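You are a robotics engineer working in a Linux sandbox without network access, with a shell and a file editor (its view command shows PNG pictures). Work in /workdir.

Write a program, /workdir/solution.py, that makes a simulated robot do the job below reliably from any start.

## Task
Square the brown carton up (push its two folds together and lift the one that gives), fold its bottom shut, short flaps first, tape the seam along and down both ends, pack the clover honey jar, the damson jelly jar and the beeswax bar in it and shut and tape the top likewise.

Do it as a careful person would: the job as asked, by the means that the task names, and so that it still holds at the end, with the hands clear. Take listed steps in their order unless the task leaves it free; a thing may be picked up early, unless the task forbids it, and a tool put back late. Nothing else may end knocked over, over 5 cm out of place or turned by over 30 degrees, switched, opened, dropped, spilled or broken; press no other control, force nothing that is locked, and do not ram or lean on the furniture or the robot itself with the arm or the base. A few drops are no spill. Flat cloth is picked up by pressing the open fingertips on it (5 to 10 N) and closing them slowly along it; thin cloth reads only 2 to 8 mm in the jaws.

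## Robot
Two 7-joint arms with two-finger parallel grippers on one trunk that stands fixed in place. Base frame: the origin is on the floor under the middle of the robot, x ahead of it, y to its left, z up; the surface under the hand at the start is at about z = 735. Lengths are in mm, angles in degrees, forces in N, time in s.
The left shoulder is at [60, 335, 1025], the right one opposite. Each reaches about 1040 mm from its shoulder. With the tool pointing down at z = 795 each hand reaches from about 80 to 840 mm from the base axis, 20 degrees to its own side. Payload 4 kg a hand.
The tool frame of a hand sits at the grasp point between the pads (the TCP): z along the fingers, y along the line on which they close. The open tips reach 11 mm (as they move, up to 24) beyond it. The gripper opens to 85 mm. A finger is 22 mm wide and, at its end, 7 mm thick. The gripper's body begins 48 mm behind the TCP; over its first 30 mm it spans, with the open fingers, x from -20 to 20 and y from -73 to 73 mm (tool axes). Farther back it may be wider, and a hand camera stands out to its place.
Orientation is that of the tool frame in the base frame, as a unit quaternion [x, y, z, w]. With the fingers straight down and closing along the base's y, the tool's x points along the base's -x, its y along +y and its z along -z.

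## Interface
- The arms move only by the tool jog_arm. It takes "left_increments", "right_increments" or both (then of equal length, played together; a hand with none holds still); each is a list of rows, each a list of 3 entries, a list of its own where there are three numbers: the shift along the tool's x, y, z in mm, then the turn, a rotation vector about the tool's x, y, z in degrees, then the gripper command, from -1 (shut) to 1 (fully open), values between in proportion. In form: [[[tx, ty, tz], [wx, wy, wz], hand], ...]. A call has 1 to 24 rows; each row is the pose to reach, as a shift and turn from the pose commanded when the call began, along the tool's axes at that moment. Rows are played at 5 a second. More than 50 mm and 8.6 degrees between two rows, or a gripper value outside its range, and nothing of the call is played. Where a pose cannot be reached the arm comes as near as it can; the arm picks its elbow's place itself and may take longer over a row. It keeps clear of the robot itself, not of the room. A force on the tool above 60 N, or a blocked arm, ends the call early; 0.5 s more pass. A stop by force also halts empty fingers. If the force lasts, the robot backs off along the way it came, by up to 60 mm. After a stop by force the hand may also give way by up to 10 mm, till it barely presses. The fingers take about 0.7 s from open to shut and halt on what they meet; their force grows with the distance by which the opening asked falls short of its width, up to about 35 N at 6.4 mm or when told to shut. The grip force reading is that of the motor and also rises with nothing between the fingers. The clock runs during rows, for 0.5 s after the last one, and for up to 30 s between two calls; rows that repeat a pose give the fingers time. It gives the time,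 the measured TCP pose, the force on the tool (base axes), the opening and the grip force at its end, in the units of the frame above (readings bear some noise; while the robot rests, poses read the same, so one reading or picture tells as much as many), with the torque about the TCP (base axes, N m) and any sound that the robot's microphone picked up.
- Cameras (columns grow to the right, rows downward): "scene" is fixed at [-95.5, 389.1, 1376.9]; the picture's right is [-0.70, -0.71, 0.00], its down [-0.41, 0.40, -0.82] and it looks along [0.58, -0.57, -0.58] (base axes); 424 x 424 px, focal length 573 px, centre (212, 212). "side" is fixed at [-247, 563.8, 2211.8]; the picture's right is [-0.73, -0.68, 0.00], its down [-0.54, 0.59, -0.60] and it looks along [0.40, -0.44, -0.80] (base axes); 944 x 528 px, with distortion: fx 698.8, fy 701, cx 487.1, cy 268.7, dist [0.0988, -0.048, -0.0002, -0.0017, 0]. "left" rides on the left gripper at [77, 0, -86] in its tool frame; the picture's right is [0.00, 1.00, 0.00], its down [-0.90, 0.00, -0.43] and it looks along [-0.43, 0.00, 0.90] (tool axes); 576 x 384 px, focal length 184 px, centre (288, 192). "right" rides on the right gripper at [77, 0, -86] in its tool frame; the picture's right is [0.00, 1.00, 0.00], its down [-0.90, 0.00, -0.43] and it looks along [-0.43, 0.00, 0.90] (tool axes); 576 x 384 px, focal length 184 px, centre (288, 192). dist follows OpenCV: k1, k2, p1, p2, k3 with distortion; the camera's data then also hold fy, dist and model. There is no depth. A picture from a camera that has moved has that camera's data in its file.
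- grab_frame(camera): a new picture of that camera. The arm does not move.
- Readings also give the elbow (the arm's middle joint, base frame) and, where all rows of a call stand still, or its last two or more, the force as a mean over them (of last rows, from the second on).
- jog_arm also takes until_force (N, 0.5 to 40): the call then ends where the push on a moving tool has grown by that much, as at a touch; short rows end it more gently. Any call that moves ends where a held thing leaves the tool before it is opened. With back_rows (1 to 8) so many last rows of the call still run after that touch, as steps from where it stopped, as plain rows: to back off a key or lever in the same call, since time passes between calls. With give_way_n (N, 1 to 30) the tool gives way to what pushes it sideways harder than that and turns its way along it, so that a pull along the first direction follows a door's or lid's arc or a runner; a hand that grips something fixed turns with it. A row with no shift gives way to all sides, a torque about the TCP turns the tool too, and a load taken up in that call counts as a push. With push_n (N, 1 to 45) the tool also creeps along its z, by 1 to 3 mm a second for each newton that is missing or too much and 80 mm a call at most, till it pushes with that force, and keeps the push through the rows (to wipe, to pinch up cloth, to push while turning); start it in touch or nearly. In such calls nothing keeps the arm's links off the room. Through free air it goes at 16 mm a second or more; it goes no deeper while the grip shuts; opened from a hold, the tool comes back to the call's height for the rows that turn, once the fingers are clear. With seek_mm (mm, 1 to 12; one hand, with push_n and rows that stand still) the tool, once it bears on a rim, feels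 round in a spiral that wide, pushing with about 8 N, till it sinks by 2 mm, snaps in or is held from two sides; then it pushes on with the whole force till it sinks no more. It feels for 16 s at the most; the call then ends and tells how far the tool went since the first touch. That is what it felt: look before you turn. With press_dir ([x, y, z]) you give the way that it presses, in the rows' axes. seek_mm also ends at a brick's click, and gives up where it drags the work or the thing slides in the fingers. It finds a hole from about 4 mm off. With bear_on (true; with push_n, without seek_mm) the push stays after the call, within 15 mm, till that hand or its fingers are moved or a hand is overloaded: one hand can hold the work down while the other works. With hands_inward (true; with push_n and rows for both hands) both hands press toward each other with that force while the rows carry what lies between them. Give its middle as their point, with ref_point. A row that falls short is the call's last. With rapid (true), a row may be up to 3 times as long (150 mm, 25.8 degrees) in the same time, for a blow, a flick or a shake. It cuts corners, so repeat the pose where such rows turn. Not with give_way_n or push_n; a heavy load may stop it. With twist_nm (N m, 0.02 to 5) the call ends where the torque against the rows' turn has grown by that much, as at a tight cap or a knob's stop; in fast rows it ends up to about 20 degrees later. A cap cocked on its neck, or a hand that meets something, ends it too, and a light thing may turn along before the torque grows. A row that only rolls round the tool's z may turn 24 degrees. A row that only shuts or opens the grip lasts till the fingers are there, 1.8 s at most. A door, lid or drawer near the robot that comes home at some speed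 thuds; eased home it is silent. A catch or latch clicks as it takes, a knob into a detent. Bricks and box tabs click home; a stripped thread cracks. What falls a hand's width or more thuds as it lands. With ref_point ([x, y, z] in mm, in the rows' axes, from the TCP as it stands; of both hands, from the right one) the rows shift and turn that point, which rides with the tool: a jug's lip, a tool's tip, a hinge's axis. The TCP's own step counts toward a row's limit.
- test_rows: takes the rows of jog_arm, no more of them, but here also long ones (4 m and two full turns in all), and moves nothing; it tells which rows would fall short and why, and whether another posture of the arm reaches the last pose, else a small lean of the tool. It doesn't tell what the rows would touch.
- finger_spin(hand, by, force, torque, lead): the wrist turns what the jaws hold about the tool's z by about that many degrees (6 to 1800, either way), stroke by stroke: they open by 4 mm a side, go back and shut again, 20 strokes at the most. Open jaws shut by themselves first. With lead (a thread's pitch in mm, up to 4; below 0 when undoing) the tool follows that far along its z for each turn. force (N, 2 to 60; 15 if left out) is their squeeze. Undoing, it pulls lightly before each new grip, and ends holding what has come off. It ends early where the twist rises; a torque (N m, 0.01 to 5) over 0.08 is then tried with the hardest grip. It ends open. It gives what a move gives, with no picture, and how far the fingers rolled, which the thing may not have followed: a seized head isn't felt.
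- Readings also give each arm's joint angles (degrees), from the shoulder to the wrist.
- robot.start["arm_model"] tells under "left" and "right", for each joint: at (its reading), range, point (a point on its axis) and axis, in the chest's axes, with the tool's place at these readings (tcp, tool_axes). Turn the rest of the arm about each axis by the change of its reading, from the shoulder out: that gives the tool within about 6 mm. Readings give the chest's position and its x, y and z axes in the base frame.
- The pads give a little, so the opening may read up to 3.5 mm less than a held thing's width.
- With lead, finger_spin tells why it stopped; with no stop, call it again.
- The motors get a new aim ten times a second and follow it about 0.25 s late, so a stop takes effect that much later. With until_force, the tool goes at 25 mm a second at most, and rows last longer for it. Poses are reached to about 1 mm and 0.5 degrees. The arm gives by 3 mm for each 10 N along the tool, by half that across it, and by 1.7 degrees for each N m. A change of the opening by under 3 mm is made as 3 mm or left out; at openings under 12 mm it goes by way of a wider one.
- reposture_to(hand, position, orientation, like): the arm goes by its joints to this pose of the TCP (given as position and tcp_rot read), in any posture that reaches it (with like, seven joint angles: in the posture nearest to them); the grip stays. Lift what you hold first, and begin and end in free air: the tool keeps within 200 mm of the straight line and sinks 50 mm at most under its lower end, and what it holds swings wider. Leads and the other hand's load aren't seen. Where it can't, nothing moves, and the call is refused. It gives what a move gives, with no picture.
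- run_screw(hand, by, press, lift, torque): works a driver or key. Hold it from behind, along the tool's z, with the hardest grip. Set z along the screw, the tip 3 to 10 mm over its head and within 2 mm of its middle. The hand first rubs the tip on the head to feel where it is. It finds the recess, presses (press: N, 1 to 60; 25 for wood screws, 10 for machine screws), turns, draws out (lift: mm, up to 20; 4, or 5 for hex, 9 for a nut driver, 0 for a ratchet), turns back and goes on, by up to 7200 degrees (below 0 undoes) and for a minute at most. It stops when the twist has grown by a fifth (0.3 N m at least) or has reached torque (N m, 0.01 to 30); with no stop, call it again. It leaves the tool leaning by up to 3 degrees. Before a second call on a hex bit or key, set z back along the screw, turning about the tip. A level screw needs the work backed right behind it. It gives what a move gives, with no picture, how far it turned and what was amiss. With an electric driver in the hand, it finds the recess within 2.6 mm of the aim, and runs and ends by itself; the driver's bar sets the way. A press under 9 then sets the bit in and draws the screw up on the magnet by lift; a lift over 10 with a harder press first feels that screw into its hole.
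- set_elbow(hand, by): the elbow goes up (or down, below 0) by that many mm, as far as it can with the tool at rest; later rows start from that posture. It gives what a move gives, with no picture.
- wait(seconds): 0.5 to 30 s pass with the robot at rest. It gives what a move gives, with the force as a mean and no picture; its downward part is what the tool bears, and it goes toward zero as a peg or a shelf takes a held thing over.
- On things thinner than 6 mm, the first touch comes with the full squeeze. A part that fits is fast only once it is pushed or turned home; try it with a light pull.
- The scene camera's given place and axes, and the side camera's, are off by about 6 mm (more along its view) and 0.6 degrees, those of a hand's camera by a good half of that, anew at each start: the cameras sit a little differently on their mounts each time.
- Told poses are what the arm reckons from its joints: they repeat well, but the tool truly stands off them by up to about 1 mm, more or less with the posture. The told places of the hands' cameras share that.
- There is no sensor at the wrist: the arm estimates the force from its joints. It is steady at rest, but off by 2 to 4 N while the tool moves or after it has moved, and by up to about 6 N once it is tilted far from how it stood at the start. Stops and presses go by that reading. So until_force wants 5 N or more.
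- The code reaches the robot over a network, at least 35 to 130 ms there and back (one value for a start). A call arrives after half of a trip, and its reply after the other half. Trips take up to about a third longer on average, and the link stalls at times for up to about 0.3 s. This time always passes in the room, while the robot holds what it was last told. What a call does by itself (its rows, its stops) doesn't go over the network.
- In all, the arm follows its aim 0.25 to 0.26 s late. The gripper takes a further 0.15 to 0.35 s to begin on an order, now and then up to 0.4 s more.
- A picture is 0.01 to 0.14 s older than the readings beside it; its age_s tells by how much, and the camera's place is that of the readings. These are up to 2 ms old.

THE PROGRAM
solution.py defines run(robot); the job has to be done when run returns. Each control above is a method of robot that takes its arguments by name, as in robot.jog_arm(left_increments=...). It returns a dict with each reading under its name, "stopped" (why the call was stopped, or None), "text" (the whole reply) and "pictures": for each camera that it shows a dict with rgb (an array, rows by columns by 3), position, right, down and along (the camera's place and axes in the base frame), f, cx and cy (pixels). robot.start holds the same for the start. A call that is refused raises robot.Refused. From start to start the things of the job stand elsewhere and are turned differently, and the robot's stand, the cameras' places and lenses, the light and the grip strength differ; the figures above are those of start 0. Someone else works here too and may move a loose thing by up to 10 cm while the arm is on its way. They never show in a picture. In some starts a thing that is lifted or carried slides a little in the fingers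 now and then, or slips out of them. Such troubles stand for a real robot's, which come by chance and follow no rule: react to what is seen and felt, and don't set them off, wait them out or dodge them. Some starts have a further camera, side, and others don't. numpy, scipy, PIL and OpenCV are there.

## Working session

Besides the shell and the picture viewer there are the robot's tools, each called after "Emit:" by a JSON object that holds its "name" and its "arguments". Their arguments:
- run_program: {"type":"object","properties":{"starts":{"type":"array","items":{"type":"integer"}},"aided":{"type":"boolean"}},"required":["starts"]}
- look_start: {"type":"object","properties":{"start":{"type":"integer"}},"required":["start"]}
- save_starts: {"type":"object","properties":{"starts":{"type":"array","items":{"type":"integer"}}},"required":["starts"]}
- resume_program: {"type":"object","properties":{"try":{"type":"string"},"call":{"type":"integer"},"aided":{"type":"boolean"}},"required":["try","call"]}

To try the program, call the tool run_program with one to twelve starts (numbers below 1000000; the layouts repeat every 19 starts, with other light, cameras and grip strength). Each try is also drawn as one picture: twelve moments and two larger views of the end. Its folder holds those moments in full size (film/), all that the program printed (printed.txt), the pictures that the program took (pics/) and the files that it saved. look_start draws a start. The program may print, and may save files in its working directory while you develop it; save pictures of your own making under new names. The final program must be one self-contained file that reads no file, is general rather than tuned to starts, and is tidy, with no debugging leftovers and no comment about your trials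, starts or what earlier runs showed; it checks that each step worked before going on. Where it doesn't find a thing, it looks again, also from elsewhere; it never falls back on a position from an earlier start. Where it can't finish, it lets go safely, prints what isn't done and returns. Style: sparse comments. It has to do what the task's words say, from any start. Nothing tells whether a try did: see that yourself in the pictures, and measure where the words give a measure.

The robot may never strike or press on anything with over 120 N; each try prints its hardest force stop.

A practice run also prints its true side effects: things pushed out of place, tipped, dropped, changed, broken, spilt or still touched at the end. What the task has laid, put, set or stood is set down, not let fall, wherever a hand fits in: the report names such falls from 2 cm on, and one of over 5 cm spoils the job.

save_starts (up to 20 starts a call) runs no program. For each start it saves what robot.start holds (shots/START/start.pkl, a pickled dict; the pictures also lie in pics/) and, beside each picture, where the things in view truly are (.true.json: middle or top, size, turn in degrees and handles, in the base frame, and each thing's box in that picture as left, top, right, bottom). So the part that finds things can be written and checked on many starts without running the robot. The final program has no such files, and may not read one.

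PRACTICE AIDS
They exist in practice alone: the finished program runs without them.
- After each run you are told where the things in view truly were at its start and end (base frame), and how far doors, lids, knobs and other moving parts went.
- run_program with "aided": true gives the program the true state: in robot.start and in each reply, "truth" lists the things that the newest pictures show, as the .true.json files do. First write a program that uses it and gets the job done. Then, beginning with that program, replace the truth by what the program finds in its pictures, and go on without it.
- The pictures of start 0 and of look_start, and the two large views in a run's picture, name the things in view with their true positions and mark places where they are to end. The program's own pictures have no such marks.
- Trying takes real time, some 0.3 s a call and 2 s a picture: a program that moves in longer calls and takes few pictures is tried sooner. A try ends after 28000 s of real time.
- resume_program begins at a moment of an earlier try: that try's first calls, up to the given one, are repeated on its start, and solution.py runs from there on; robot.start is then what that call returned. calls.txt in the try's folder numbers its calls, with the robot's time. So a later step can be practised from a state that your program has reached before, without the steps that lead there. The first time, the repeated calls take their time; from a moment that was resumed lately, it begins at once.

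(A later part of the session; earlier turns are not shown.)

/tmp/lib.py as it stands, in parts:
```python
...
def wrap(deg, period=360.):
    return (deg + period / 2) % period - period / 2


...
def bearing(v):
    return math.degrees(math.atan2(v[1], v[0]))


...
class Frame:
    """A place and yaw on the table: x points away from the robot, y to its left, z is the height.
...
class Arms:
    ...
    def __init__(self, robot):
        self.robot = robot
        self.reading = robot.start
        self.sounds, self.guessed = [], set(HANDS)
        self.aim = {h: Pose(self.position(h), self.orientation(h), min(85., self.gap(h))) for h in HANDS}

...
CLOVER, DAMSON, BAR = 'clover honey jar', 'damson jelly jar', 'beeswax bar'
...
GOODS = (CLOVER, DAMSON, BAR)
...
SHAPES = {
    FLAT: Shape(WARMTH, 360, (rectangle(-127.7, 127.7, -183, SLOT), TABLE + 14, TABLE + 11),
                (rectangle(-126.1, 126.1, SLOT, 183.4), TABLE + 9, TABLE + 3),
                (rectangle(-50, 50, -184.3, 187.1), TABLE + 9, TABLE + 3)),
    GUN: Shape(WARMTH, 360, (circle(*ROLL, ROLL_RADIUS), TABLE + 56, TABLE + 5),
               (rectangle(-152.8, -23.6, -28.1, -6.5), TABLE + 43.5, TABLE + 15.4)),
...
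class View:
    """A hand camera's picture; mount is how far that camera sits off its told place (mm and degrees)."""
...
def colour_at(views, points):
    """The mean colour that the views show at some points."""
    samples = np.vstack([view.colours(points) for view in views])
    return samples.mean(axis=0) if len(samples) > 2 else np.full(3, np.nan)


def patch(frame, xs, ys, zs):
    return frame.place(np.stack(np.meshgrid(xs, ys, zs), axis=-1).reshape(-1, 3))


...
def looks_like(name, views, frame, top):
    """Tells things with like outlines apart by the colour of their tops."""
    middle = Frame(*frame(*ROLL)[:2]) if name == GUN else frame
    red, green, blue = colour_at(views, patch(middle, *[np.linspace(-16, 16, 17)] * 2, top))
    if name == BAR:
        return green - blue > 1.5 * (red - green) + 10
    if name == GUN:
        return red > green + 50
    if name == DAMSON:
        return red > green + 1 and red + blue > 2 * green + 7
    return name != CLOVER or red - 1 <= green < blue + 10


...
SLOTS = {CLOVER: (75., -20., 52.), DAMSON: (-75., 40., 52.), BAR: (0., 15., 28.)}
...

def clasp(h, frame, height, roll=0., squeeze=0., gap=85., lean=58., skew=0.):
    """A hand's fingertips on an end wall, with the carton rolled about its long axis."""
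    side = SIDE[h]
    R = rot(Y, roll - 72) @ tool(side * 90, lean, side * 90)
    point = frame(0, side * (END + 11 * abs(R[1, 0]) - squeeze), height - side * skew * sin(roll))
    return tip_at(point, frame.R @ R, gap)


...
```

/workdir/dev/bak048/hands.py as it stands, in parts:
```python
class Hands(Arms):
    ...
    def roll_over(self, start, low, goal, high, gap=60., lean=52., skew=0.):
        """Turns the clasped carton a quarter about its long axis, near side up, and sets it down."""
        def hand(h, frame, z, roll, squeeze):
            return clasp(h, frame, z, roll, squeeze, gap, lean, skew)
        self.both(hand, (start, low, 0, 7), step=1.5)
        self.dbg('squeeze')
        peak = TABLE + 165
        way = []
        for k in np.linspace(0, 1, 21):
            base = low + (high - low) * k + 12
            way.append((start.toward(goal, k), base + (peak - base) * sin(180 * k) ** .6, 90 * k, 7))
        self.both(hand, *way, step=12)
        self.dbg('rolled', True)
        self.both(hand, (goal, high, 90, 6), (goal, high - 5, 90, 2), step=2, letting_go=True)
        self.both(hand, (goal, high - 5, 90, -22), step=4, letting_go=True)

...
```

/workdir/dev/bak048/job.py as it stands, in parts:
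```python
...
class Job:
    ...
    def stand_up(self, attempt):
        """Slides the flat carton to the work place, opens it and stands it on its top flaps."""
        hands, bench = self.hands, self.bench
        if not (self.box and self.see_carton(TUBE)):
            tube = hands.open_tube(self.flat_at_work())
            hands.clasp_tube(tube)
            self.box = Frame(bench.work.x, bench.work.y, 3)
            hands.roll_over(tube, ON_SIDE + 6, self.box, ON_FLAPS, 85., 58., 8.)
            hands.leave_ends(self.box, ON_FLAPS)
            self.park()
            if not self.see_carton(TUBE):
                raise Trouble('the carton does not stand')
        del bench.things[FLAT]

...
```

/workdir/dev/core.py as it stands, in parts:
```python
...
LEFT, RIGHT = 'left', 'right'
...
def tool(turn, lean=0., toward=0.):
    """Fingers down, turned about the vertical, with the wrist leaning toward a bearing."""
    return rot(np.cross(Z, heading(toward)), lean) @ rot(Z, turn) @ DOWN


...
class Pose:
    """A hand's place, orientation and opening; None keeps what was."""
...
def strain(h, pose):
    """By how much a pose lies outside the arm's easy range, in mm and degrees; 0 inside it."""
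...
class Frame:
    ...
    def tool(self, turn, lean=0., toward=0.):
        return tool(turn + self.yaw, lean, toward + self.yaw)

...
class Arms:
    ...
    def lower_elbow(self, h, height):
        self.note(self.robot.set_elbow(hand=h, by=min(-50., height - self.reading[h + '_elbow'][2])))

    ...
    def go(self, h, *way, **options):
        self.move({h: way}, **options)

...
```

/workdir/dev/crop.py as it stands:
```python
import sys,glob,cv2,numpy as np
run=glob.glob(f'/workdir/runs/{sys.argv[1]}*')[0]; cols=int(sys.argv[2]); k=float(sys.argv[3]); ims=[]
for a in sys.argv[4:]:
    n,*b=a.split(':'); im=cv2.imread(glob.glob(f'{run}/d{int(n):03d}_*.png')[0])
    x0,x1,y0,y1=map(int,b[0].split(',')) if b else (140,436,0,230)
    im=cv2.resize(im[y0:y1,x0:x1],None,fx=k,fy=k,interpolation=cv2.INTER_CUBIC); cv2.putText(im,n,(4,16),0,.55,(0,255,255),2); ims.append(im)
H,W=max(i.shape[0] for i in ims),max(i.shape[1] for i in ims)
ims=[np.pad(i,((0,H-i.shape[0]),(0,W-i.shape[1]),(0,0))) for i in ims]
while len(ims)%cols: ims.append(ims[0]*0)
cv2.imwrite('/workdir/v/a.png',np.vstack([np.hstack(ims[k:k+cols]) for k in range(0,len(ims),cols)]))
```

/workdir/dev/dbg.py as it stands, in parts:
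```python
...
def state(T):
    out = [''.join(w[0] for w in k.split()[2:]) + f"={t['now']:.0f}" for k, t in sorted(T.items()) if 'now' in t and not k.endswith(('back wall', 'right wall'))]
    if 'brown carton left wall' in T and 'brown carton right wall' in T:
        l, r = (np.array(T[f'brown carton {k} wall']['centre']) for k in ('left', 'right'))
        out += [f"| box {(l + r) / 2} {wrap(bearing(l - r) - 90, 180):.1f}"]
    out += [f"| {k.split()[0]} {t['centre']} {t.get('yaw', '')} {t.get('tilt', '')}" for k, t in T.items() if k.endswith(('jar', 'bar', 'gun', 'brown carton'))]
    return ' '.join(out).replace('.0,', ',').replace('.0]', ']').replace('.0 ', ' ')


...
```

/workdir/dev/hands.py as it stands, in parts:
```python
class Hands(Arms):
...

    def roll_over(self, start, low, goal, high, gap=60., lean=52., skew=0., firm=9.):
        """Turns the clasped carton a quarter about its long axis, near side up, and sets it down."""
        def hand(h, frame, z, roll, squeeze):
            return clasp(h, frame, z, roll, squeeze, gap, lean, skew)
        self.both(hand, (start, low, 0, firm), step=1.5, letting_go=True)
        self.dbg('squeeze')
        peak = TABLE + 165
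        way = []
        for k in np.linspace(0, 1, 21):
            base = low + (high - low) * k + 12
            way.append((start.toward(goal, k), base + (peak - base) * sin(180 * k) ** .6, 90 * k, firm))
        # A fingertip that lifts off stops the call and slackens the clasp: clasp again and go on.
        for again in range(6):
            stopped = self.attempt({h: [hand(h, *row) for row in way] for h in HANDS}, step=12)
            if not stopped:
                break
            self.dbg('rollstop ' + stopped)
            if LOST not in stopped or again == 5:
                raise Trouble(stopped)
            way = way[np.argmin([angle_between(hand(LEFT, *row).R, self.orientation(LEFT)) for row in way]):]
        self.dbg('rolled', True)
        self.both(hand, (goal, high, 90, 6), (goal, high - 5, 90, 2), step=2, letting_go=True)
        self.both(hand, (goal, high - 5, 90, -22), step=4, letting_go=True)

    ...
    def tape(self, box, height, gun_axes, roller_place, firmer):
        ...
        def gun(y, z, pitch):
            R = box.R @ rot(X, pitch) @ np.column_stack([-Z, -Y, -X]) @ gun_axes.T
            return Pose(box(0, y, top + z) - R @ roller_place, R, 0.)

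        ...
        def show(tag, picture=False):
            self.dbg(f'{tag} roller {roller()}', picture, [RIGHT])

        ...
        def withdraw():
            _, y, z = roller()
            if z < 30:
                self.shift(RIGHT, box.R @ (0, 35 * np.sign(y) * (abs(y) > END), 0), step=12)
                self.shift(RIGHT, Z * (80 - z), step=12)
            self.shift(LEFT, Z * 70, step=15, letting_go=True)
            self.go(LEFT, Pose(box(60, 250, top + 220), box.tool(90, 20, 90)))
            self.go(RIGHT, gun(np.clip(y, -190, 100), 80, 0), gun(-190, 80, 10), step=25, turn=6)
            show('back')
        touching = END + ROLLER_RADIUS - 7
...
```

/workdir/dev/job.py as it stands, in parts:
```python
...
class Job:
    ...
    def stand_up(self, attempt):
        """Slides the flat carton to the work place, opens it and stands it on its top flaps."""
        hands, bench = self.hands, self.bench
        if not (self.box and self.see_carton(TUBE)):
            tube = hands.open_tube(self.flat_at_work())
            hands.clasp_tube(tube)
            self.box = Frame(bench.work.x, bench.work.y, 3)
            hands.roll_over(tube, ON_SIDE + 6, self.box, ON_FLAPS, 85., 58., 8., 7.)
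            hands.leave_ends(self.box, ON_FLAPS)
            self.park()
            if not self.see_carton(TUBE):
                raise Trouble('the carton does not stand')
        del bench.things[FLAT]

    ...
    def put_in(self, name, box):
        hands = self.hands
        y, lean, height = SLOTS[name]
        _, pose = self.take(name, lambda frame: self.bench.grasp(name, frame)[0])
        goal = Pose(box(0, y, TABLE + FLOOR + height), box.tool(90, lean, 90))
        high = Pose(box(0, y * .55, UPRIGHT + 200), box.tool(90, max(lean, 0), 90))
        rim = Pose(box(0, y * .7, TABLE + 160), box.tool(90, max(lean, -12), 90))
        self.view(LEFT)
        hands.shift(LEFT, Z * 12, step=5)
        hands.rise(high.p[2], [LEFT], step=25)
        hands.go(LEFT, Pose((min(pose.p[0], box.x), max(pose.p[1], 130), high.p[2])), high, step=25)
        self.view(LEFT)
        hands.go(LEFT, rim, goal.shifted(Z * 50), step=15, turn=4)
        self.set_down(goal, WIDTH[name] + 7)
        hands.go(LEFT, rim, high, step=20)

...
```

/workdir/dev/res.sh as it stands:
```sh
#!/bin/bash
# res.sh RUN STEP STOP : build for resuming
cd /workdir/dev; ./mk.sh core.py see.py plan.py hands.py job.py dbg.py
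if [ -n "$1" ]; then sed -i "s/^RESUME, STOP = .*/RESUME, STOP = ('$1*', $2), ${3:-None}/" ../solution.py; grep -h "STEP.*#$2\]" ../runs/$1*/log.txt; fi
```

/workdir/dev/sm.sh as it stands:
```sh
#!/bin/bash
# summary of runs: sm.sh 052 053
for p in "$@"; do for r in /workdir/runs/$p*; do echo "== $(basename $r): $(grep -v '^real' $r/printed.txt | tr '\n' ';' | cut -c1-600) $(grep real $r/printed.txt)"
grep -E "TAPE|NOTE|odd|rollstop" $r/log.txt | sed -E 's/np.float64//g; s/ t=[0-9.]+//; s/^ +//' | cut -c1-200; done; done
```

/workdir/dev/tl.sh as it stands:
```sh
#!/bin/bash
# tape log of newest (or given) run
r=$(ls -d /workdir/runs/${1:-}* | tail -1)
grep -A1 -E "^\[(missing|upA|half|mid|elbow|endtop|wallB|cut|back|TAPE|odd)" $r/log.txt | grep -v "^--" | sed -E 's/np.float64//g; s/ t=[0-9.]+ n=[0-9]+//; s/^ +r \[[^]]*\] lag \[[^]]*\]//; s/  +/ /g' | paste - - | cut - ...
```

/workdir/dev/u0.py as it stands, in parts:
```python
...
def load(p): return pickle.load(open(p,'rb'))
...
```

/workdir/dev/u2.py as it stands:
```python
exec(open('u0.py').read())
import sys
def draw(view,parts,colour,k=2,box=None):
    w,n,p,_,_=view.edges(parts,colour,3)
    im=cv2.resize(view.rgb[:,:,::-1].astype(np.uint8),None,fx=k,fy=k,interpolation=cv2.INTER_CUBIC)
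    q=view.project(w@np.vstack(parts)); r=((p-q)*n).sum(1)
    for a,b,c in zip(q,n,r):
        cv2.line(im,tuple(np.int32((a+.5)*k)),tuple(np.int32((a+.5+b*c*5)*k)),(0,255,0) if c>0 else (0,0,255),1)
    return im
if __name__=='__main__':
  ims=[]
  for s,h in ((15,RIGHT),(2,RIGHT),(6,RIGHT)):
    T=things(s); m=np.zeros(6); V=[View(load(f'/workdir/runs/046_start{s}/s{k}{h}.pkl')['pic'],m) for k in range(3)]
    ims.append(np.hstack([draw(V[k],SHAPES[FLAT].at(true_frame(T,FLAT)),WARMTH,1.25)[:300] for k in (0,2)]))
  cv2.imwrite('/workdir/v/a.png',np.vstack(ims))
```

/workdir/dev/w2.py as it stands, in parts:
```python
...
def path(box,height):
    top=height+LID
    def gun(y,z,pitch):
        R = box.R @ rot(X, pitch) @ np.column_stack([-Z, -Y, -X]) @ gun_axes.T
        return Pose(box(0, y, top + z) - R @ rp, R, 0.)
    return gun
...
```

```bash
cd /workdir/dev; ./sm.sh 054; ./tl.sh 054_start2 | grep -E "mid|elbow|endtop|wallB|back"; awk '/STEP pack the bees/,/STEP fold the top/' ../runs/054_start0/log.txt | grep -v "^  File\|^    \|^   [lr] " | sed -E 's/ST([0-9]+) .*\| box/ST\1 box/; s/\| brown[^|]*//; s/\| red.*//' | cut -c1-190
```

```text
== 054_start0: Trouble at "pack the beeswax bar": stopped in row 6 (left hand): the held thing left the tool; the commanded pose is now the measured one;Done.; real 1234
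[odd] n=204
[TAPE [(1.0), (1.0), (1.0)]] n=220
[rollstop stopped in row 5 (left hand): the held thing left the tool; the commanded pose is now the measured one] n=228
[rollstop stopped in row 3 (right hand): the held thing left the tool; the commanded pose is now the measured one] n=244
[odd] n=449
[TAPE [(1.0), (1.0), (1.0)]] n=465
== 054_start12: Trouble at "pack the beeswax bar": the beeswax bar is not at its place in the carton;Done.; real 1100
[odd] n=171
[TAPE [(1.0), (1.0), (1.0)]] n=187
[rollstop stopped in row 4 (right hand): the held thing left the tool; the commanded pose is now the measured one] n=211
[odd] n=393
[TAPE [(1.0), (1.0), (1.0)]] n=410
== 054_start2: Done.; real 1119
[odd] n=204
[TAPE [(1.0), (1.0), (1.0)]] n=220
[rollstop stopped in row 14 (right hand): the held thing left the tool; the commanded pose is now the measured one] n=243
[odd] n=419
[TAPE [(1.0), (1.0), (1.0)]] n=435
[mid roller [ 0.1 38.3 11.6]] rip rip	 F [ 0.9 -2.4 8.6] T [-0.2 0.1 0.3] 22.0 -76 27 -142 126 63 58 119
[elbow roller [-0.6 39.5 11.7]]	 F [ 1.5 -0.7 7.4] T [-0.3 0.2 0.2] 22.0 -33 46 -137 126 75 97 101
[endtop roller [ -0.5 102.4 11.8]] rip rip	 F [ 1.1 -1.1 8. ] T [-0.6 0.1 0.4] 22.0 -14 27 -116 121 71 90 95
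[wallB roller [ -0. 122.3 -58. ]] rip	 F [-0.3 5.6 -1.5] T [0.7 0.7 0.2] 22.0 66 38 -42 112 71 99 86
[back roller [ -0.8 -189.6 80.6]]	 F [ 1.1 -1. -3.2] T [-0.1 0.3 0.2] 22.4 99 -65 50 93 53 78 170
[mid roller [ 0.7 39.8 11.8]] rip rip	 F [ 1.4 -2. 8.4] T [-0.1 -0.1 0.4] 22.0 -72 18 -132 138 76 47 98
[elbow roller [-0.5 39.5 11.8]]	 F [ 0.7 -1.4 6.7] T [-0.3 0. 0.3] 22.0 -25 46 -125 137 80 94 84
[endtop roller [ 0.1 102.1 11.9]] rip rip	 F [ 2.2 -1.2 6.5] T [-0.6 0.1 0.3] 22.0 5 32 -99 129 77 92 77
[wallB roller [ -0.3 124.7 -58.2]] rip snap rip	 F [-0.8 5.8 -0.8] T [0.6 0.7 0.2] 22.0 67 48 -38 111 74 98 78
[back roller [ -0.3 -190. 80.5]]	 F [ 0.1 -1. -4.4] T [0.1 0. 0.3] 22.4 89 -67 57 108 54 65 168
[TAPE [(1.0), (1.0), (1.0)]]	[STEP put the tape gun back #12]
[STEP pack the beeswax bar #9] t=691.6 n=317
   ST45 box [ 436.5 -210.   787. ] 22.9 | clover [407, -144, 775] 85 0 | damson [466, -279, 775] 99 0 | beeswax [659, 30, 747] 131 0
   find carton 435.4 -211.2 22.8 sk 0.0 fits 0.82 seen 1.00
[parked] t=698.7 n=322
   ST46 box [ 436.5 -210.   787. ] 22.9 | clover [407, -144, 775] 85 0 | damson [466, -279, 775] 99 0 | beeswax [659, 30, 747] 131 0 
   find beeswax bar 657.7 28.2 -48.9 sk -0.0 fits 1.00 seen 1.00
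   ST47 box [ 436.5 -210.   787. ] 22.9 | clover [407, -144, 775] 85 0 | damson [466, -279, 775] 99 0 | beeswax [659, 30, 747] 131 0 
[again beeswax bar 2.4 0.99 1.00] t=705.7 n=328
[gripped] t=714.9 n=331
   ST48 box [ 436.5 -210.   787. ] 22.9 | clover [407, -144, 775] 85 0 | damson [466, -279, 775] 99 0 | beeswax [658, 29, 747] 131 0 
[trouble] t=721.5 n=336 thud
   ST49 box [ 436.5 -210.   787. ] 22.9 | clover [407, -144, 775] 85 0 | damson [466, -279, 775] 99 0 | beeswax [575, 68, 747] 130 0 
Traceback (most recent call last):
<run_path>.Trouble: stopped in row 6 (left hand): the held thing left the tool; the commanded pose is now the measured one

[parked] t=730.2 n=343
   ST50 box [ 436.5 -210.   787. ] 22.9 | clover [407, -144, 775] 85 0 | damson [466, -279, 775] 99 0 | beeswax [575, 68, 747] 130 0
   find carton 435.5 -211.7 22.9 sk 0.0 fits 0.81 seen 1.00
[parked] t=736.5 n=347
   ST51 box [ 436.5 -210.   787. ] 22.9 | clover [407, -144, 775] 85 0 | damson [466, -279, 775] 99 0 | beeswax [575, 68, 747] 130 0 
   find beeswax bar 572.0 67.1 -49.7 sk 0.0 fits 1.00 seen 1.00
   ST52 box [ 436.5 -210.   787. ] 22.9 | clover [407, -144, 775] 85 0 | damson [466, -279, 775] 99 0 | beeswax [575, 68, 747] 130 0 
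   find beeswax bar 572.8 66.8 -49.9 sk 0.0 fits 1.00 seen 1.00
   ST53 box [ 436.5 -210.   787. ] 22.9 | clover [407, -144, 775] 85 0 | damson [466, -279, 775] 99 0 | beeswax [575, 68, 747] 130 0 
[again beeswax bar 0.9 1.00 1.00] t=746.0 n=356
[gripped] t=755.2 n=359
   ST54 box [ 436.5 -210.   787. ] 22.9 | clover [407, -144, 775] 85 0 | damson [466, -279, 775] 99 0 | beeswax [574, 67, 747] 130 0 
   ST55 box [ 436.5 -210.   787. ] 22.9 | clover [407, -144, 775] 85 0 | damson [466, -279, 775] 99 0 | beeswax [436, -211, 972] 113 0
[set] t=773.7 n=368
[parked] t=784.0 n=373
   ST56 box [ 436.5 -210.   787. ] 22.9 | clover [407, -144, 775] 85 0 | damson [466, -279, 775] 99 0 | beeswax [437, -212, 754] 113 0
   find carton 435.5 -211.4 22.9 sk 0.0 fits 0.82 seen 1.00
[STEP fold the top #10] t=787.6 n=376
```

```bash
cd /workdir/dev; awk '/STEP pack the bees/,/STEP fold the top/' ../runs/054_start12/log.txt | grep -v "^  File\|^    \|^   r " | sed -E 's/ST([0-9]+) .*\| box/ST\1 box/; s/\| brown[^|]*//; s/\| red.*//' | cut -c1-190
```

```text
[STEP pack the beeswax bar #9] t=636.6 n=283
   ST39 box [ 444.5 -206.   787. ] 22.9 | clover [414, -137, 775] -180 0 | damson [473, -276, 775] -67 0 | beeswax [520, 132, 747] 82 0
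   find carton 444.5 -207.1 22.9 sk 0.0 fits 0.89 seen 1.00
[parked] t=643.4 n=288
   l [ 470.1  130.3 1065.2] lag [0.1 0.3 0.2] F [1.7 1.5 0.6] T [-0.1  0.1  0. ] 85.0 9 22 -25 77 9 82 56
   ST40 box [ 444.5 -206.   787. ] 22.9 | clover [414, -137, 775] -180 0 | damson [473, -276, 775] -67 0 | beeswax [520, 132, 747] 82 0 
   find beeswax bar 519.5 132.3 82.0 sk 0.0 fits 1.00 seen 1.00
   ST41 box [ 444.5 -206.   787. ] 22.9 | clover [414, -137, 775] -180 0 | damson [473, -276, 775] -67 0 | beeswax [520, 132, 747] 82 0 
[again beeswax bar 0.6 1.00 1.00] t=650.0 n=294
   l [518.7 131.7 863.2] lag [-0.8 -0.6  0.2] F [1.  0.3 0.3] T [0.1 0.1 0.1] 85.0 -3 39 -27 94 3 47 78
[gripped] t=660.6 n=297
   l [519.4 132.4 763. ] lag [-0.1  0.1  0. ] F [1.7 1.6 2.8] T [ 0.   0.2 -0. ] 42.1 -1 49 -24 98 6 34 78
   ST42 box [ 444.5 -206.   787. ] 22.9 | clover [414, -137, 775] -180 0 | damson [473, -276, 775] -67 0 | beeswax [519, 133, 747] 82 0 
   ST43 box [ 444.5 -206.   787. ] 22.9 | clover [414, -137, 775] -180 0 | damson [473, -276, 775] -67 0 | beeswax [443, -206, 971] 113 0
[set] t=677.9 n=306
   l [ 444.4 -207.5  770.9] lag [-0.1 -0.4  1.9] F [-0.5  2.   2.7] T [-0.1 -0.1  0.1] 42.1 46 55 -14 75 13 36 6
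[parked] t=688.0 n=311
   l [ 470.3  129.4 1065. ] lag [ 0.3 -0.6  0. ] F [2.4 2.4 1.2] T [-0.3  0.3  0. ] 85.0 12 22 -21 78 8 82 57
   ST44 box [ 444.5 -206.   787. ] 22.9 | clover [414, -137, 775] -180 0 | damson [473, -276, 775] -67 0 | beeswax [443, -207, 754] 113 0
   find carton 444.5 -206.8 22.6 sk 0.0 fits 0.85 seen 1.00
[trouble] t=691.5 n=314
   l [ 470.4  129.3 1065. ] lag [ 0.4 -0.7  0. ] F [2.  3.2 1.8] T [-0.4  0.3 -0.1] 85.0 12 22 -21 78 8 82 57
   ST45 box [ 444.5 -206.   787. ] 22.9 | clover [414, -137, 775] -180 0 | damson [473, -276, 775] -67 0 | beeswax [443, -207, 754] 113 0
Traceback (most recent call last):
<run_path>.Trouble: the beeswax bar is not at its place in the carton

[parked] t=694.3 n=316
   l [ 470.4  129.4 1065. ] lag [ 0.4 -0.6  0. ] F [2.  3.  2.1] T [-0.4  0.3 -0.1] 85.0 12 22 -21 78 8 82 57
   ST46 box [ 444.5 -206.   787. ] 22.9 | clover [414, -137, 775] -180 0 | damson [473, -276, 775] -67 0 | beeswax [443, -207, 754] 113 0
   find carton 444.7 -206.8 22.9 sk 0.0 fits 0.88 seen 1.00
[STEP fold the top #10] t=697.9 n=319
```

```bash
cd /workdir/dev; cat u7.py; cat > w6.py <<'EOF'
import sys,glob,pickle,re; sys.path.insert(0,'/tmp')
from lib import *
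np.set_printoptions(precision=0, suppress=True, linewidth=200)
for run in sys.argv[1:]:
  for r in sorted(glob.glob(f'/workdir/runs/{run}*')):
    out={}
    for f in sorted(glob.glob(r+'/d*_right.pkl')):
        D=pickle.load(open(f,'rb')); T={x['name']:x for x in D['truth'] or []}
        if 'brown carton left wall' not in T or 'brown carton right wall' not in T: continue
        l,rr=(np.array(T[f'brown carton {k} wall']['centre']) for k in ('left','right')); c=(l+rr)/2
        top=T.get('brown carton front top flap') or T.get('brown carton back top flap')
        if abs(c[2]-787)>3 or not top or top['now']>10 or np.hypot(*(D['pic']['position'][:2]-c[:2]))>40: continue
        box=Frame(c[0],c[1],wrap(bearing(l-rr)-90,180)); v=View(D['pic'],D['mount'],D['gap'])
        for n in GOODS:
            p=Frame(*box(0,SLOTS[n][0])[:2]); there=n in T and np.hypot(*(np.array(T[n]['centre'][:2])-p.origin[:2]))<12
            col=colour_at([v],patch(p,*[np.linspace(-16,16,17)]*2,SHAPES[n].top+7))
            out[n[:3],bool(there)]=(col,looks_like(n,[v],p,SHAPES[n].top+7))
    print(r[14:],' '.join(f'{k[0]}{int(k[1])}{v[0]}{"" if v[1]==k[1] else "!!"}' for k,v in sorted(out.items())))
EOF
python w6.py 048 052 053 054; python crop.py 054_start12 2 3 44:200,380,20,200 46:200,380,20,200
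```

```text
exec(open('u2.py').read().split("if __name__")[0])
run=glob.glob(f'/workdir/runs/{sys.argv[1]}*')[0]; ims=[]
for a in sys.argv[2:]:
    n,sh=a.split(':'); D=load(glob.glob(f'{run}/d{int(n):03d}_*.pkl')[0]); v=View(D['pic'],D['mount'],D['gap']); shape=globals()[sh]
    f=find([v],CARTON,shape,Frame(445,-205),130,np.arange(-30,60,3))
    if f is None: print(a,None); f=Frame(445,-205,25)
    else: print(a,f.origin,f.yaw,f.skew,f.fits,f.folds)
    ims.append(draw(v,shape.at(f),WARMTH,2.4)[:520,340:1040])
while len(ims)%2: ims.append(ims[0]*0)
cv2.imwrite('/workdir/v/a.png',np.vstack([np.hstack(ims[k:k+2]) for k in range(0,len(ims),2)]))
048_start6 bee0[105.  89.  72.] bee1[169. 137.  62.] clo0[85. 72. 58.] clo1[151. 167. 198.] dam0[55. 45. 35.] dam1[133.  90.  90.]
052_start15 bee0[122. 105.  90.] bee1[192. 159.  77.] clo0[92. 79. 67.] clo1[142. 166. 214.] dam0[87. 74. 63.] dam1[170.  95.  96.]
052_start2 
053_start12 
053_start14 bee0[147. 123. 103.] bee1[211. 173.  82.] clo0[130. 109.  91.] clo1[153. 176. 223.] dam0[106.  88.  73.] dam1[187. 123. 125.]
053_start2 bee0[103.  89.  76.] bee1[156. 125.  57.] clo0[84. 73. 61.] clo1[132. 151. 200.] dam0[79. 68. 57.] dam1[159. 115. 121.]
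053_start9 bee0[96. 84. 70.] bee1[128. 101.  46.] clo0[88. 77. 64.] clo1[104. 122. 169.] dam0[80. 69. 57.] dam1[134.  94. 100.]
054_start0 bee0[98. 82. 65.] bee1[137. 106.  46.] clo0[79. 66. 52.] clo1[ 91. 110. 150.] dam0[80. 66. 52.] dam1[126.  64.  63.]
054_start12 bee0[82. 67. 51.] bee1[117.  88.  34.]!! clo0[62. 50. 37.] clo1[110. 122. 149.] dam0[31. 24. 16.] dam1[80. 42. 40.]
054_start2 bee0[102.  88.  75.] bee1[163. 131.  61.] clo0[83. 72. 60.] clo1[139. 160. 211.] dam0[80. 70. 58.] dam1[166. 120. 125.]
```

View /workdir/v/a.png

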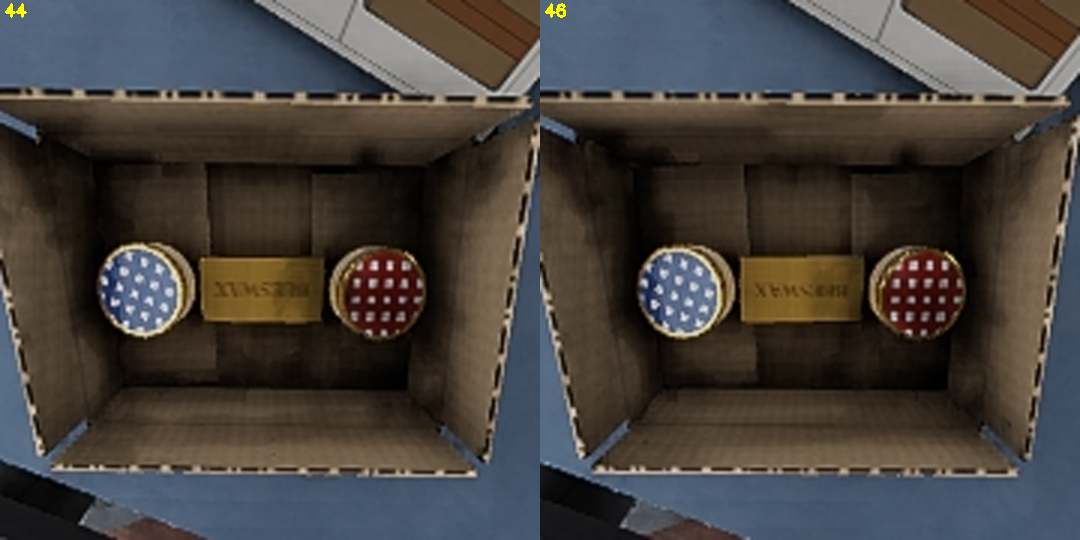

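```bash
cd /workdir/dev; cat > sub.py <<'EOF'
def sub(f,a,b):
    s=open(f).read(); assert s.count(a)==1,(f,a,s.count(a)); open(f,'w').write(s.replace(a,b))
EOF
python - <<'EOF'
from sub import sub
sub('see.py','return green - blue > 1.5 * (red - green) + 10','return green - blue > max(.2 * (green + blue), 1.3 * (red - green))')
sub('hands.py',', skew=0., firm=9.):',', skew=0.):')
sub('hands.py','(start, low, 0, firm)','(start, low, 0, 7)')
sub('hands.py','90 * k, firm))','90 * k, 7))')
sub('job.py','85., 58., 8., 7.)','85., 58., 8.)')
sub('hands.py','''            self.go(RIGHT, gun(np.clip(y, -190, 100), 80, 0), gun(-190, 80, 10), step=25, turn=6)
''','''            if y > 60:
                show('up')
                self.lower_elbow(RIGHT, 1360)
                show('elbow')
            self.go(RIGHT, gun(np.clip(y, -190, 100), 80, 0), gun(-190, 80, 10), step=25, turn=6)
''')
sub('job.py','''        hands.go(LEFT, Pose((min(pose.p[0], box.x), max(pose.p[1], 130), high.p[2])), high, step=25)
''','''        hands.go(LEFT, Pose(box(0, 260, high.p[2])), high, step=25)
''')
EOF
cat core.py see.py plan.py > /tmp/lib.py; python w6.py 052 054 | cut -c1-80
python - <<'EOF'
import sys,glob,pickle; sys.path.insert(0,'/tmp')
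from lib import *
np.set_printoptions(precision=0, suppress=True, linewidth=200)
# bar colour on the table in all left views; strain at the via point
for r in sorted(glob.glob('/workdir/runs/05[2-4]*')):
    v=[]
    for f in sorted(glob.glob(r+'/d*_left.pkl'))[:8]:
        D=pickle.load(open(f,'rb')); T={x['name']:x for x in D['truth'] or []}
        if BAR in T:
            c=colour_at([View(D['pic'],np.zeros(6),D['gap'])],patch(Frame(*T[BAR]['centre'][:2]),*[np.linspace(-14,14,17)]*2,760))
            if not np.isnan(c[0]): v.append(((c[1]-c[2])/(c[1]+c[2]),(c[1]-c[2])/max(1,c[0]-c[1])))
    print(r[14:],np.round(np.min(v,0)*100))
box=Frame(411,-205,25)
for turn in (0,90,180,270,300):
  for lean in (-20,15,40): print(round(strain(LEFT,Pose(box(0,260,987),tool(turn,lean,turn)))),end=' ')
EOF
sed -i 's/(missing|upA|half|mid|/(missing|upA|up |half|mid|/' tl.sh
```

```text
052_start15 bee0[122. 105.  90.] bee1[192. 159.  77.] clo0[92. 79. 67.] clo1[142
052_start2 
054_start0 bee0[98. 82. 65.] bee1[137. 106.  46.] clo0[79. 66. 52.] clo1[ 91. 11
054_start12 bee0[82. 67. 51.] bee1[117.  88.  34.] clo0[62. 50. 37.] clo1[110. 1
054_start2 bee0[102.  88.  75.] bee1[163. 131.  61.] clo0[83. 72. 60.] clo1[139.
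052_start15 [   2. 1043.]
052_start2 [ 31. 352.]
053_start12 [ 32. 392.]
053_start14 [ 13. 255.]
053_start2 [ 30. 353.]
053_start9 [ 27. 382.]
054_start0 [ 32. 355.]
054_start12 [ 33. 399.]
054_start2 [ 30. 349.]
0 0 0 0 0 0 0 0 0 0 0 0 0 0 2 
```

```bash
cd /workdir/dev; python - <<'EOF'
from sub import sub
sub('see.py','return green - blue > max(.2 * (green + blue), 1.3 * (red - green))','return green - blue > 1.4 * (red - green) + 6')
EOF
./res.sh
```

```text
(no output)
```

Emit:
{"name": "run_program", "arguments": {"starts": [1,3,4,5,7,8,10,11,13,16,17,18], "aided": true}}

```text
start 1: the program ran to its end; ended at 980 s after 427 calls; force stops 0; side effects: none; picture: runs/055_start1/film.png
truly, at the start (base frame, mm): brown carton middle [350.0, 59.0, 737.0], turned -59.0 degrees; clover honey jar middle [514.0, 164.0, 768.0], turned -23.0 degrees; brown carton inside top [311.0, 36.0, 813.0], turned -59.0 degrees; damson jelly jar middle [458.0, 269.0, 768.0], turned 63.0 degrees; beeswax bar middle [298.0, 303.0, 747.0], turned 15.0 degrees; brown carton back wall middle [427.0, -70.0, 746.0], turned to 178.0 degrees (shut 90.0, open 0.0); brown carton back top flap middle [503.0, -24.0, 746.0], turned to 0.0 degrees (shut 90.0, open 0.0); brown carton back bottom flap middle [351.0, -116.0, 746.0], turned to 0.0 degrees (shut 90.0, open 0.0); brown carton right bottom flap middle [372.0, -144.0, 739.0], turned to -0.0 degrees (shut 90.0, open 0.0); brown carton front top flap middle [426.0, 104.0, 737.0], turned to 0.0 degrees (shut 90.0, open 0.0); carton leaflet middle [736.0, -140.0, 868.0], turned -97.0 degrees; brown carton left wall middle [331.0, 89.0, 743.0], turned to 2.0 degrees (shut 90.0, open 0.0); brown carton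 left top flap middle [404.0, 133.0, 743.0], turned to 0.0 degrees (shut 90.0, open 0.0); brown carton front bottom flap middle [273.0, 13.0, 737.0], turned to 0.0 degrees (shut 90.0, open 0.0); brown carton left bottom flap middle [259.0, 45.0, 743.0], turned to 0.0 degrees (shut 90.0, open 0.0)
truly, at the end (base frame, mm): brown carton middle [515.0, -174.0, 787.0], turned -67.0 degrees; clover honey jar middle [414.0, -136.0, 775.0], turned -15.0 degrees; brown carton inside top [445.0, -204.0, 743.0], turned -67.0 degrees; damson jelly jar middle [475.0, -275.0, 775.0], turned 72.0 degrees; beeswax bar middle [446.0, -207.0, 754.0], turned 114.0 degrees; brown carton right top flap middle [474.0, -275.0, 834.0], turned to 90.0 degrees (shut 90.0, open 0.0); red tape gun middle [406.0, -430.0, 764.0], turned 19.0 degrees; brown carton right wall middle [491.0, -310.0, 787.0], turned to 87.5 degrees (shut 90.0, open 0.0); brown carton back top flap middle [412.0, -225.0, 838.0], turned to 90.3 degrees (shut 90.0, open 0.0); brown carton left top flap middle [418.0, -139.0, 834.0], turned to 90.0 degrees (shut 90.0, open 0.0); brown carton front top flap middle [480.0, -189.0, 838.0], turned to 90.3 degrees (shut 90.0, open 0.0); brown carton left wall middle [402.0, -104.0, 787.0], turned to 87.5 degrees (shut 90.0, open 0.0); brown carton back wall middle [377.0, -240.0, 787.0], turned to 92.5 degrees (shut 90.0, open 0.0); brown carton right bottom flap middle [474.0, -275.0, 740.0], turned to 89.7 degrees (shut 90.0, open 0.0); brown carton back bottom flap middle [412.0, -225.0, 737.0], turned to 90.0 degrees (shut 90.0, open 0.0); brown carton left bottom flap middle [418.0, -139.0, 740.0], turned to 89.7 degrees (shut 90.0, open 0.0)
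truly, parts that move: brown carton back wall turns from 90 (shut) to 0 (open) degrees: 178 at the start, 46.8 to 178 on the way, 92.5 at the end; brown carton back top flap turns from 90 (shut) to 0 (open) degrees: 0 at the start, -0.1 to 90.3 on the way, 90.3 at the end; brown carton back bottom flap turns from 90 (shut) to 0 (open) degrees: 0 at the start, 0 to 90.3 on the way, 90 at the end; brown carton right bottom flap turns from 90 (shut) to 0 (open) degrees: -0 at the start, -0 to 149 on the way, 89.7 at the end; brown carton front top flap turns from 90 (shut) to 0 (open) degrees: 0 at the start, 0 to 90.9 on the way, 90.3 at the end; brown carton left wall turns from 90 (shut) to 0 (open) degrees: 2 at the start, 2 to 133.2 on the way, 87.5 at the end; brown carton left top flap turns from 90 (shut) to 0 (open) degrees: 0 at the start, 0 to 111.7 on the way, 90 at the end; brown carton front bottom flap turns from 90 (shut) to 0 (open) degrees: 0 at the start, 0 to 90.3 on the way, 90 at the end
Done.
real 1416

start 3: the program ran to its end; ended at 964 s after 497 calls; force stops 0; side effects: none; picture: runs/055_start3/film.png
truly, at the start (base frame, mm): brown carton middle [399.0, -126.0, 737.0], turned -100.0 degrees; clover honey jar middle [320.0, 67.0, 768.0], turned -147.0 degrees; brown carton inside top [355.0, -117.0, 813.0], turned -100.0 degrees; damson jelly jar middle [464.0, 112.0, 768.0], turned -32.0 degrees; beeswax bar middle [608.0, 82.0, 747.0], turned 107.0 degrees; brown carton back top flap middle [459.0, -289.0, 746.0], turned to 0.0 degrees (shut 90.0, open 0.0); brown carton right top flap middle [449.0, -323.0, 739.0], turned to -0.0 degrees (shut 90.0, open 0.0); brown carton back wall middle [372.0,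 -273.0, 746.0], turned to 178.0 degrees (shut 90.0, open 0.0); brown carton right wall middle [366.0, -308.0, 739.0], turned to 2.0 degrees (shut 90.0, open 0.0); carton leaflet middle [723.0, -201.0, 868.0], turned -85.0 degrees; brown carton front top flap middle [486.0, -142.0, 737.0], turned to 0.0 degrees (shut 90.0, open 0.0); brown carton left top flap middle [489.0, -106.0, 743.0], turned to 0.0 degrees (shut 90.0, open 0.0); brown carton back bottom flap middle [285.0, -257.0, 746.0], turned to 0.0 degrees (shut 90.0, open 0.0); brown carton left wall middle [405.0, -91.0, 743.0], turned to 2.0 degrees (shut 90.0, open 0.0); brown carton right bottom flap middle [282.0, -292.0, 739.0], turned to -0.0 degrees (shut 90.0, open 0.0); brown carton left bottom flap middle [322.0, -76.0, 743.0], turned to 0.0 degrees (shut 90.0, open 0.0)
truly, at the end (base frame, mm): brown carton middle [513.0, -173.0, 787.0], turned -67.0 degrees; clover honey jar middle [415.0, -139.0, 775.0], turned -139.0 degrees; brown carton inside top [443.0, -203.0, 743.0], turned -67.0 degrees; damson jelly jar middle [473.0, -275.0, 775.0], turned -24.0 degrees; beeswax bar middle [443.0, -207.0, 754.0], turned 113.0 degrees; brown carton right top flap middle [488.0, -309.0, 872.0], turned to 0.0 degrees (shut 90.0, open 0.0); brown carton left top flap middle [400.0, -103.0, 872.0], turned to -0.0 degrees (shut 90.0, open 0.0); brown carton back top flap middle [375.0, -239.0, 876.0], turned to 0.2 degrees (shut 90.0, open 0.0); brown carton right wall middle [488.0, -309.0, 787.0], turned to 87.5 degrees (shut 90.0, open 0.0); red tape gun middle [548.0, -518.0, 764.0], turned 3.0 degrees; brown carton front top flap middle [513.0, -173.0, 876.0], turned to 0.5 degrees (shut 90.0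, open 0.0); brown carton left wall middle [400.0, -103.0, 787.0], turned to 87.5 degrees (shut 90.0, open 0.0); brown carton back wall middle [374.0, -239.0, 787.0], turned to 92.5 degrees (shut 90.0, open 0.0); brown carton right bottom flap middle [471.0, -274.0, 741.0], turned to 89.9 degrees (shut 90.0, open 0.0); brown carton back bottom flap middle [410.0, -224.0, 737.0], turned to 90.2 degrees (shut 90.0, open 0.0); brown carton left bottom flap middle [416.0, -137.0, 741.0], turned to 89.9 degrees (shut 90.0, open 0.0)
truly, parts that move: brown carton back top flap turns from 90 (shut) to 0 (open) degrees: 0 at the start, -0.6 to 0.4 on the way, 0.2 at the end; brown carton right top flap turns from 90 (shut) to 0 (open) degrees: -0 at the start, -0 to -0 on the way, 0 at the end; brown carton back wall turns from 90 (shut) to 0 (open) degrees: 178 at the start, 46.7 to 178 on the way, 92.5 at the end; brown carton right wall turns from 90 (shut) to 0 (open) degrees: 2 at the start, 2 to 133.3 on the way, 87.5 at the end; brown carton front top flap turns from 90 (shut) to 0 (open) degrees: 0 at the start, 0 to 1.4 on the way, 0.5 at the end; brown carton left top flap turns from 90 (shut) to 0 (open) degrees: 0 at the start, 0 to 0 on the way, -0 at the end; brown carton back bottom flap turns from 90 (shut) to 0 (open) degrees: 0 at the start, 0 to 90.3 on the way, 90.2 at the end; brown carton left wall turns from 90 (shut) to 0 (open) degrees: 2 at the start, 2 to 133.3 on the way, 87.5 at the end
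Trouble at "pack the beeswax bar": the beeswax bar is not at its place in the carton
Trouble at "pack the beeswax bar": the beeswax bar could not be gripped
Not done: pack the beeswax bar, fold the top, tape the top
real 1153

start 4: the program ran to its end; ended at 1003 s after 471 calls; force stops 0; side effects: none; picture: runs/055_start4/film.png
truly, at the start (base frame, mm): brown carton middle [368.0, -175.0, 737.0], turned -92.0 degrees; clover honey jar middle [254.0, 26.0, 768.0], turned -52.0 degrees; brown carton inside top [324.0, -174.0, 813.0], turned -92.0 degrees; damson jelly jar middle [498.0, 52.0, 768.0], turned -81.0 degrees; beeswax bar middle [360.0, 75.0, 747.0], turned 131.0 degrees; brown carton back top flap middle [452.0, -328.0, 746.0], turned to 0.0 degrees (shut 90.0, open 0.0); brown carton back wall middle [363.0, -325.0, 746.0], turned to 178.0 degrees (shut 90.0, open 0.0); brown carton front top flap middle [457.0, -179.0, 737.0], turned to 0.0 degrees (shut 90.0, open 0.0); carton leaflet middle [711.0, -269.0, 868.0], turned -88.0 degrees; brown carton left top flap middle [454.0, -143.0, 743.0], turned to 0.0 degrees (shut 90.0, open 0.0); brown carton left wall middle [370.0, -140.0, 743.0], turned to 2.0 degrees (shut 90.0, open 0.0); brown carton back bottom flap middle [274.0, -322.0, 746.0], turned to 0.0 degrees (shut 90.0, open 0.0); brown carton front bottom flap middle [280.0, -172.0, 737.0], turned to 0.0 degrees (shut 90.0, open 0.0); brown carton left bottom flap middle [285.0, -137.0, 743.0], turned to 0.0 degrees (shut 90.0, open 0.0); red tape gun middle [394.0, -581.0, 764.0], turned 23.0 degrees
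truly, at the end (base frame, mm): brown carton middle [516.0, -173.0, 787.0], turned -67.0 degrees; clover honey jar middle [416.0, -139.0, 775.0], turned -44.0 degrees; brown carton inside top [445.0, -204.0, 743.0], turned -67.0 degrees; damson jelly jar middle [475.0, -277.0, 775.0], turned -72.0 degrees; beeswax bar middle [445.0, -207.0, 754.0], turned 113.0 degrees; brown carton right top flap middle [474.0, -275.0, 834.0], turned to 90.0 degrees (shut 90.0, open 0.0); brown carton right wall middle [491.0, -309.0, 787.0], turned to 87.5 degrees (shut 90.0, open 0.0); red tape gun middle [394.0, -580.0, 764.0], turned 23.0 degrees; brown carton back top flap middle [412.0, -225.0, 838.0], turned to 90.3 degrees (shut 90.0, open 0.0); brown carton left top flap middle [419.0, -138.0, 834.0], turned to 90.0 degrees (shut 90.0, open 0.0); brown carton front top flap middle [481.0, -189.0, 838.0], turned to 90.3 degrees (shut 90.0, open 0.0); brown carton left wall middle [402.0, -104.0, 787.0], turned to 87.5 degrees (shut 90.0, open 0.0); brown carton back wall middle [377.0, -240.0, 787.0], turned to 92.5 degrees (shut 90.0, open 0.0); carton leaflet middle [711.0, -269.0, 868.0], turned -88.0 degrees; brown carton back bottom flap middle [412.0, -225.0, 737.0], turned to 90.0 degrees (shut 90.0, open 0.0); brown carton left bottom flap middle [419.0, -138.0, 740.0], turned to 89.7 degrees (shut 90.0, open 0.0)
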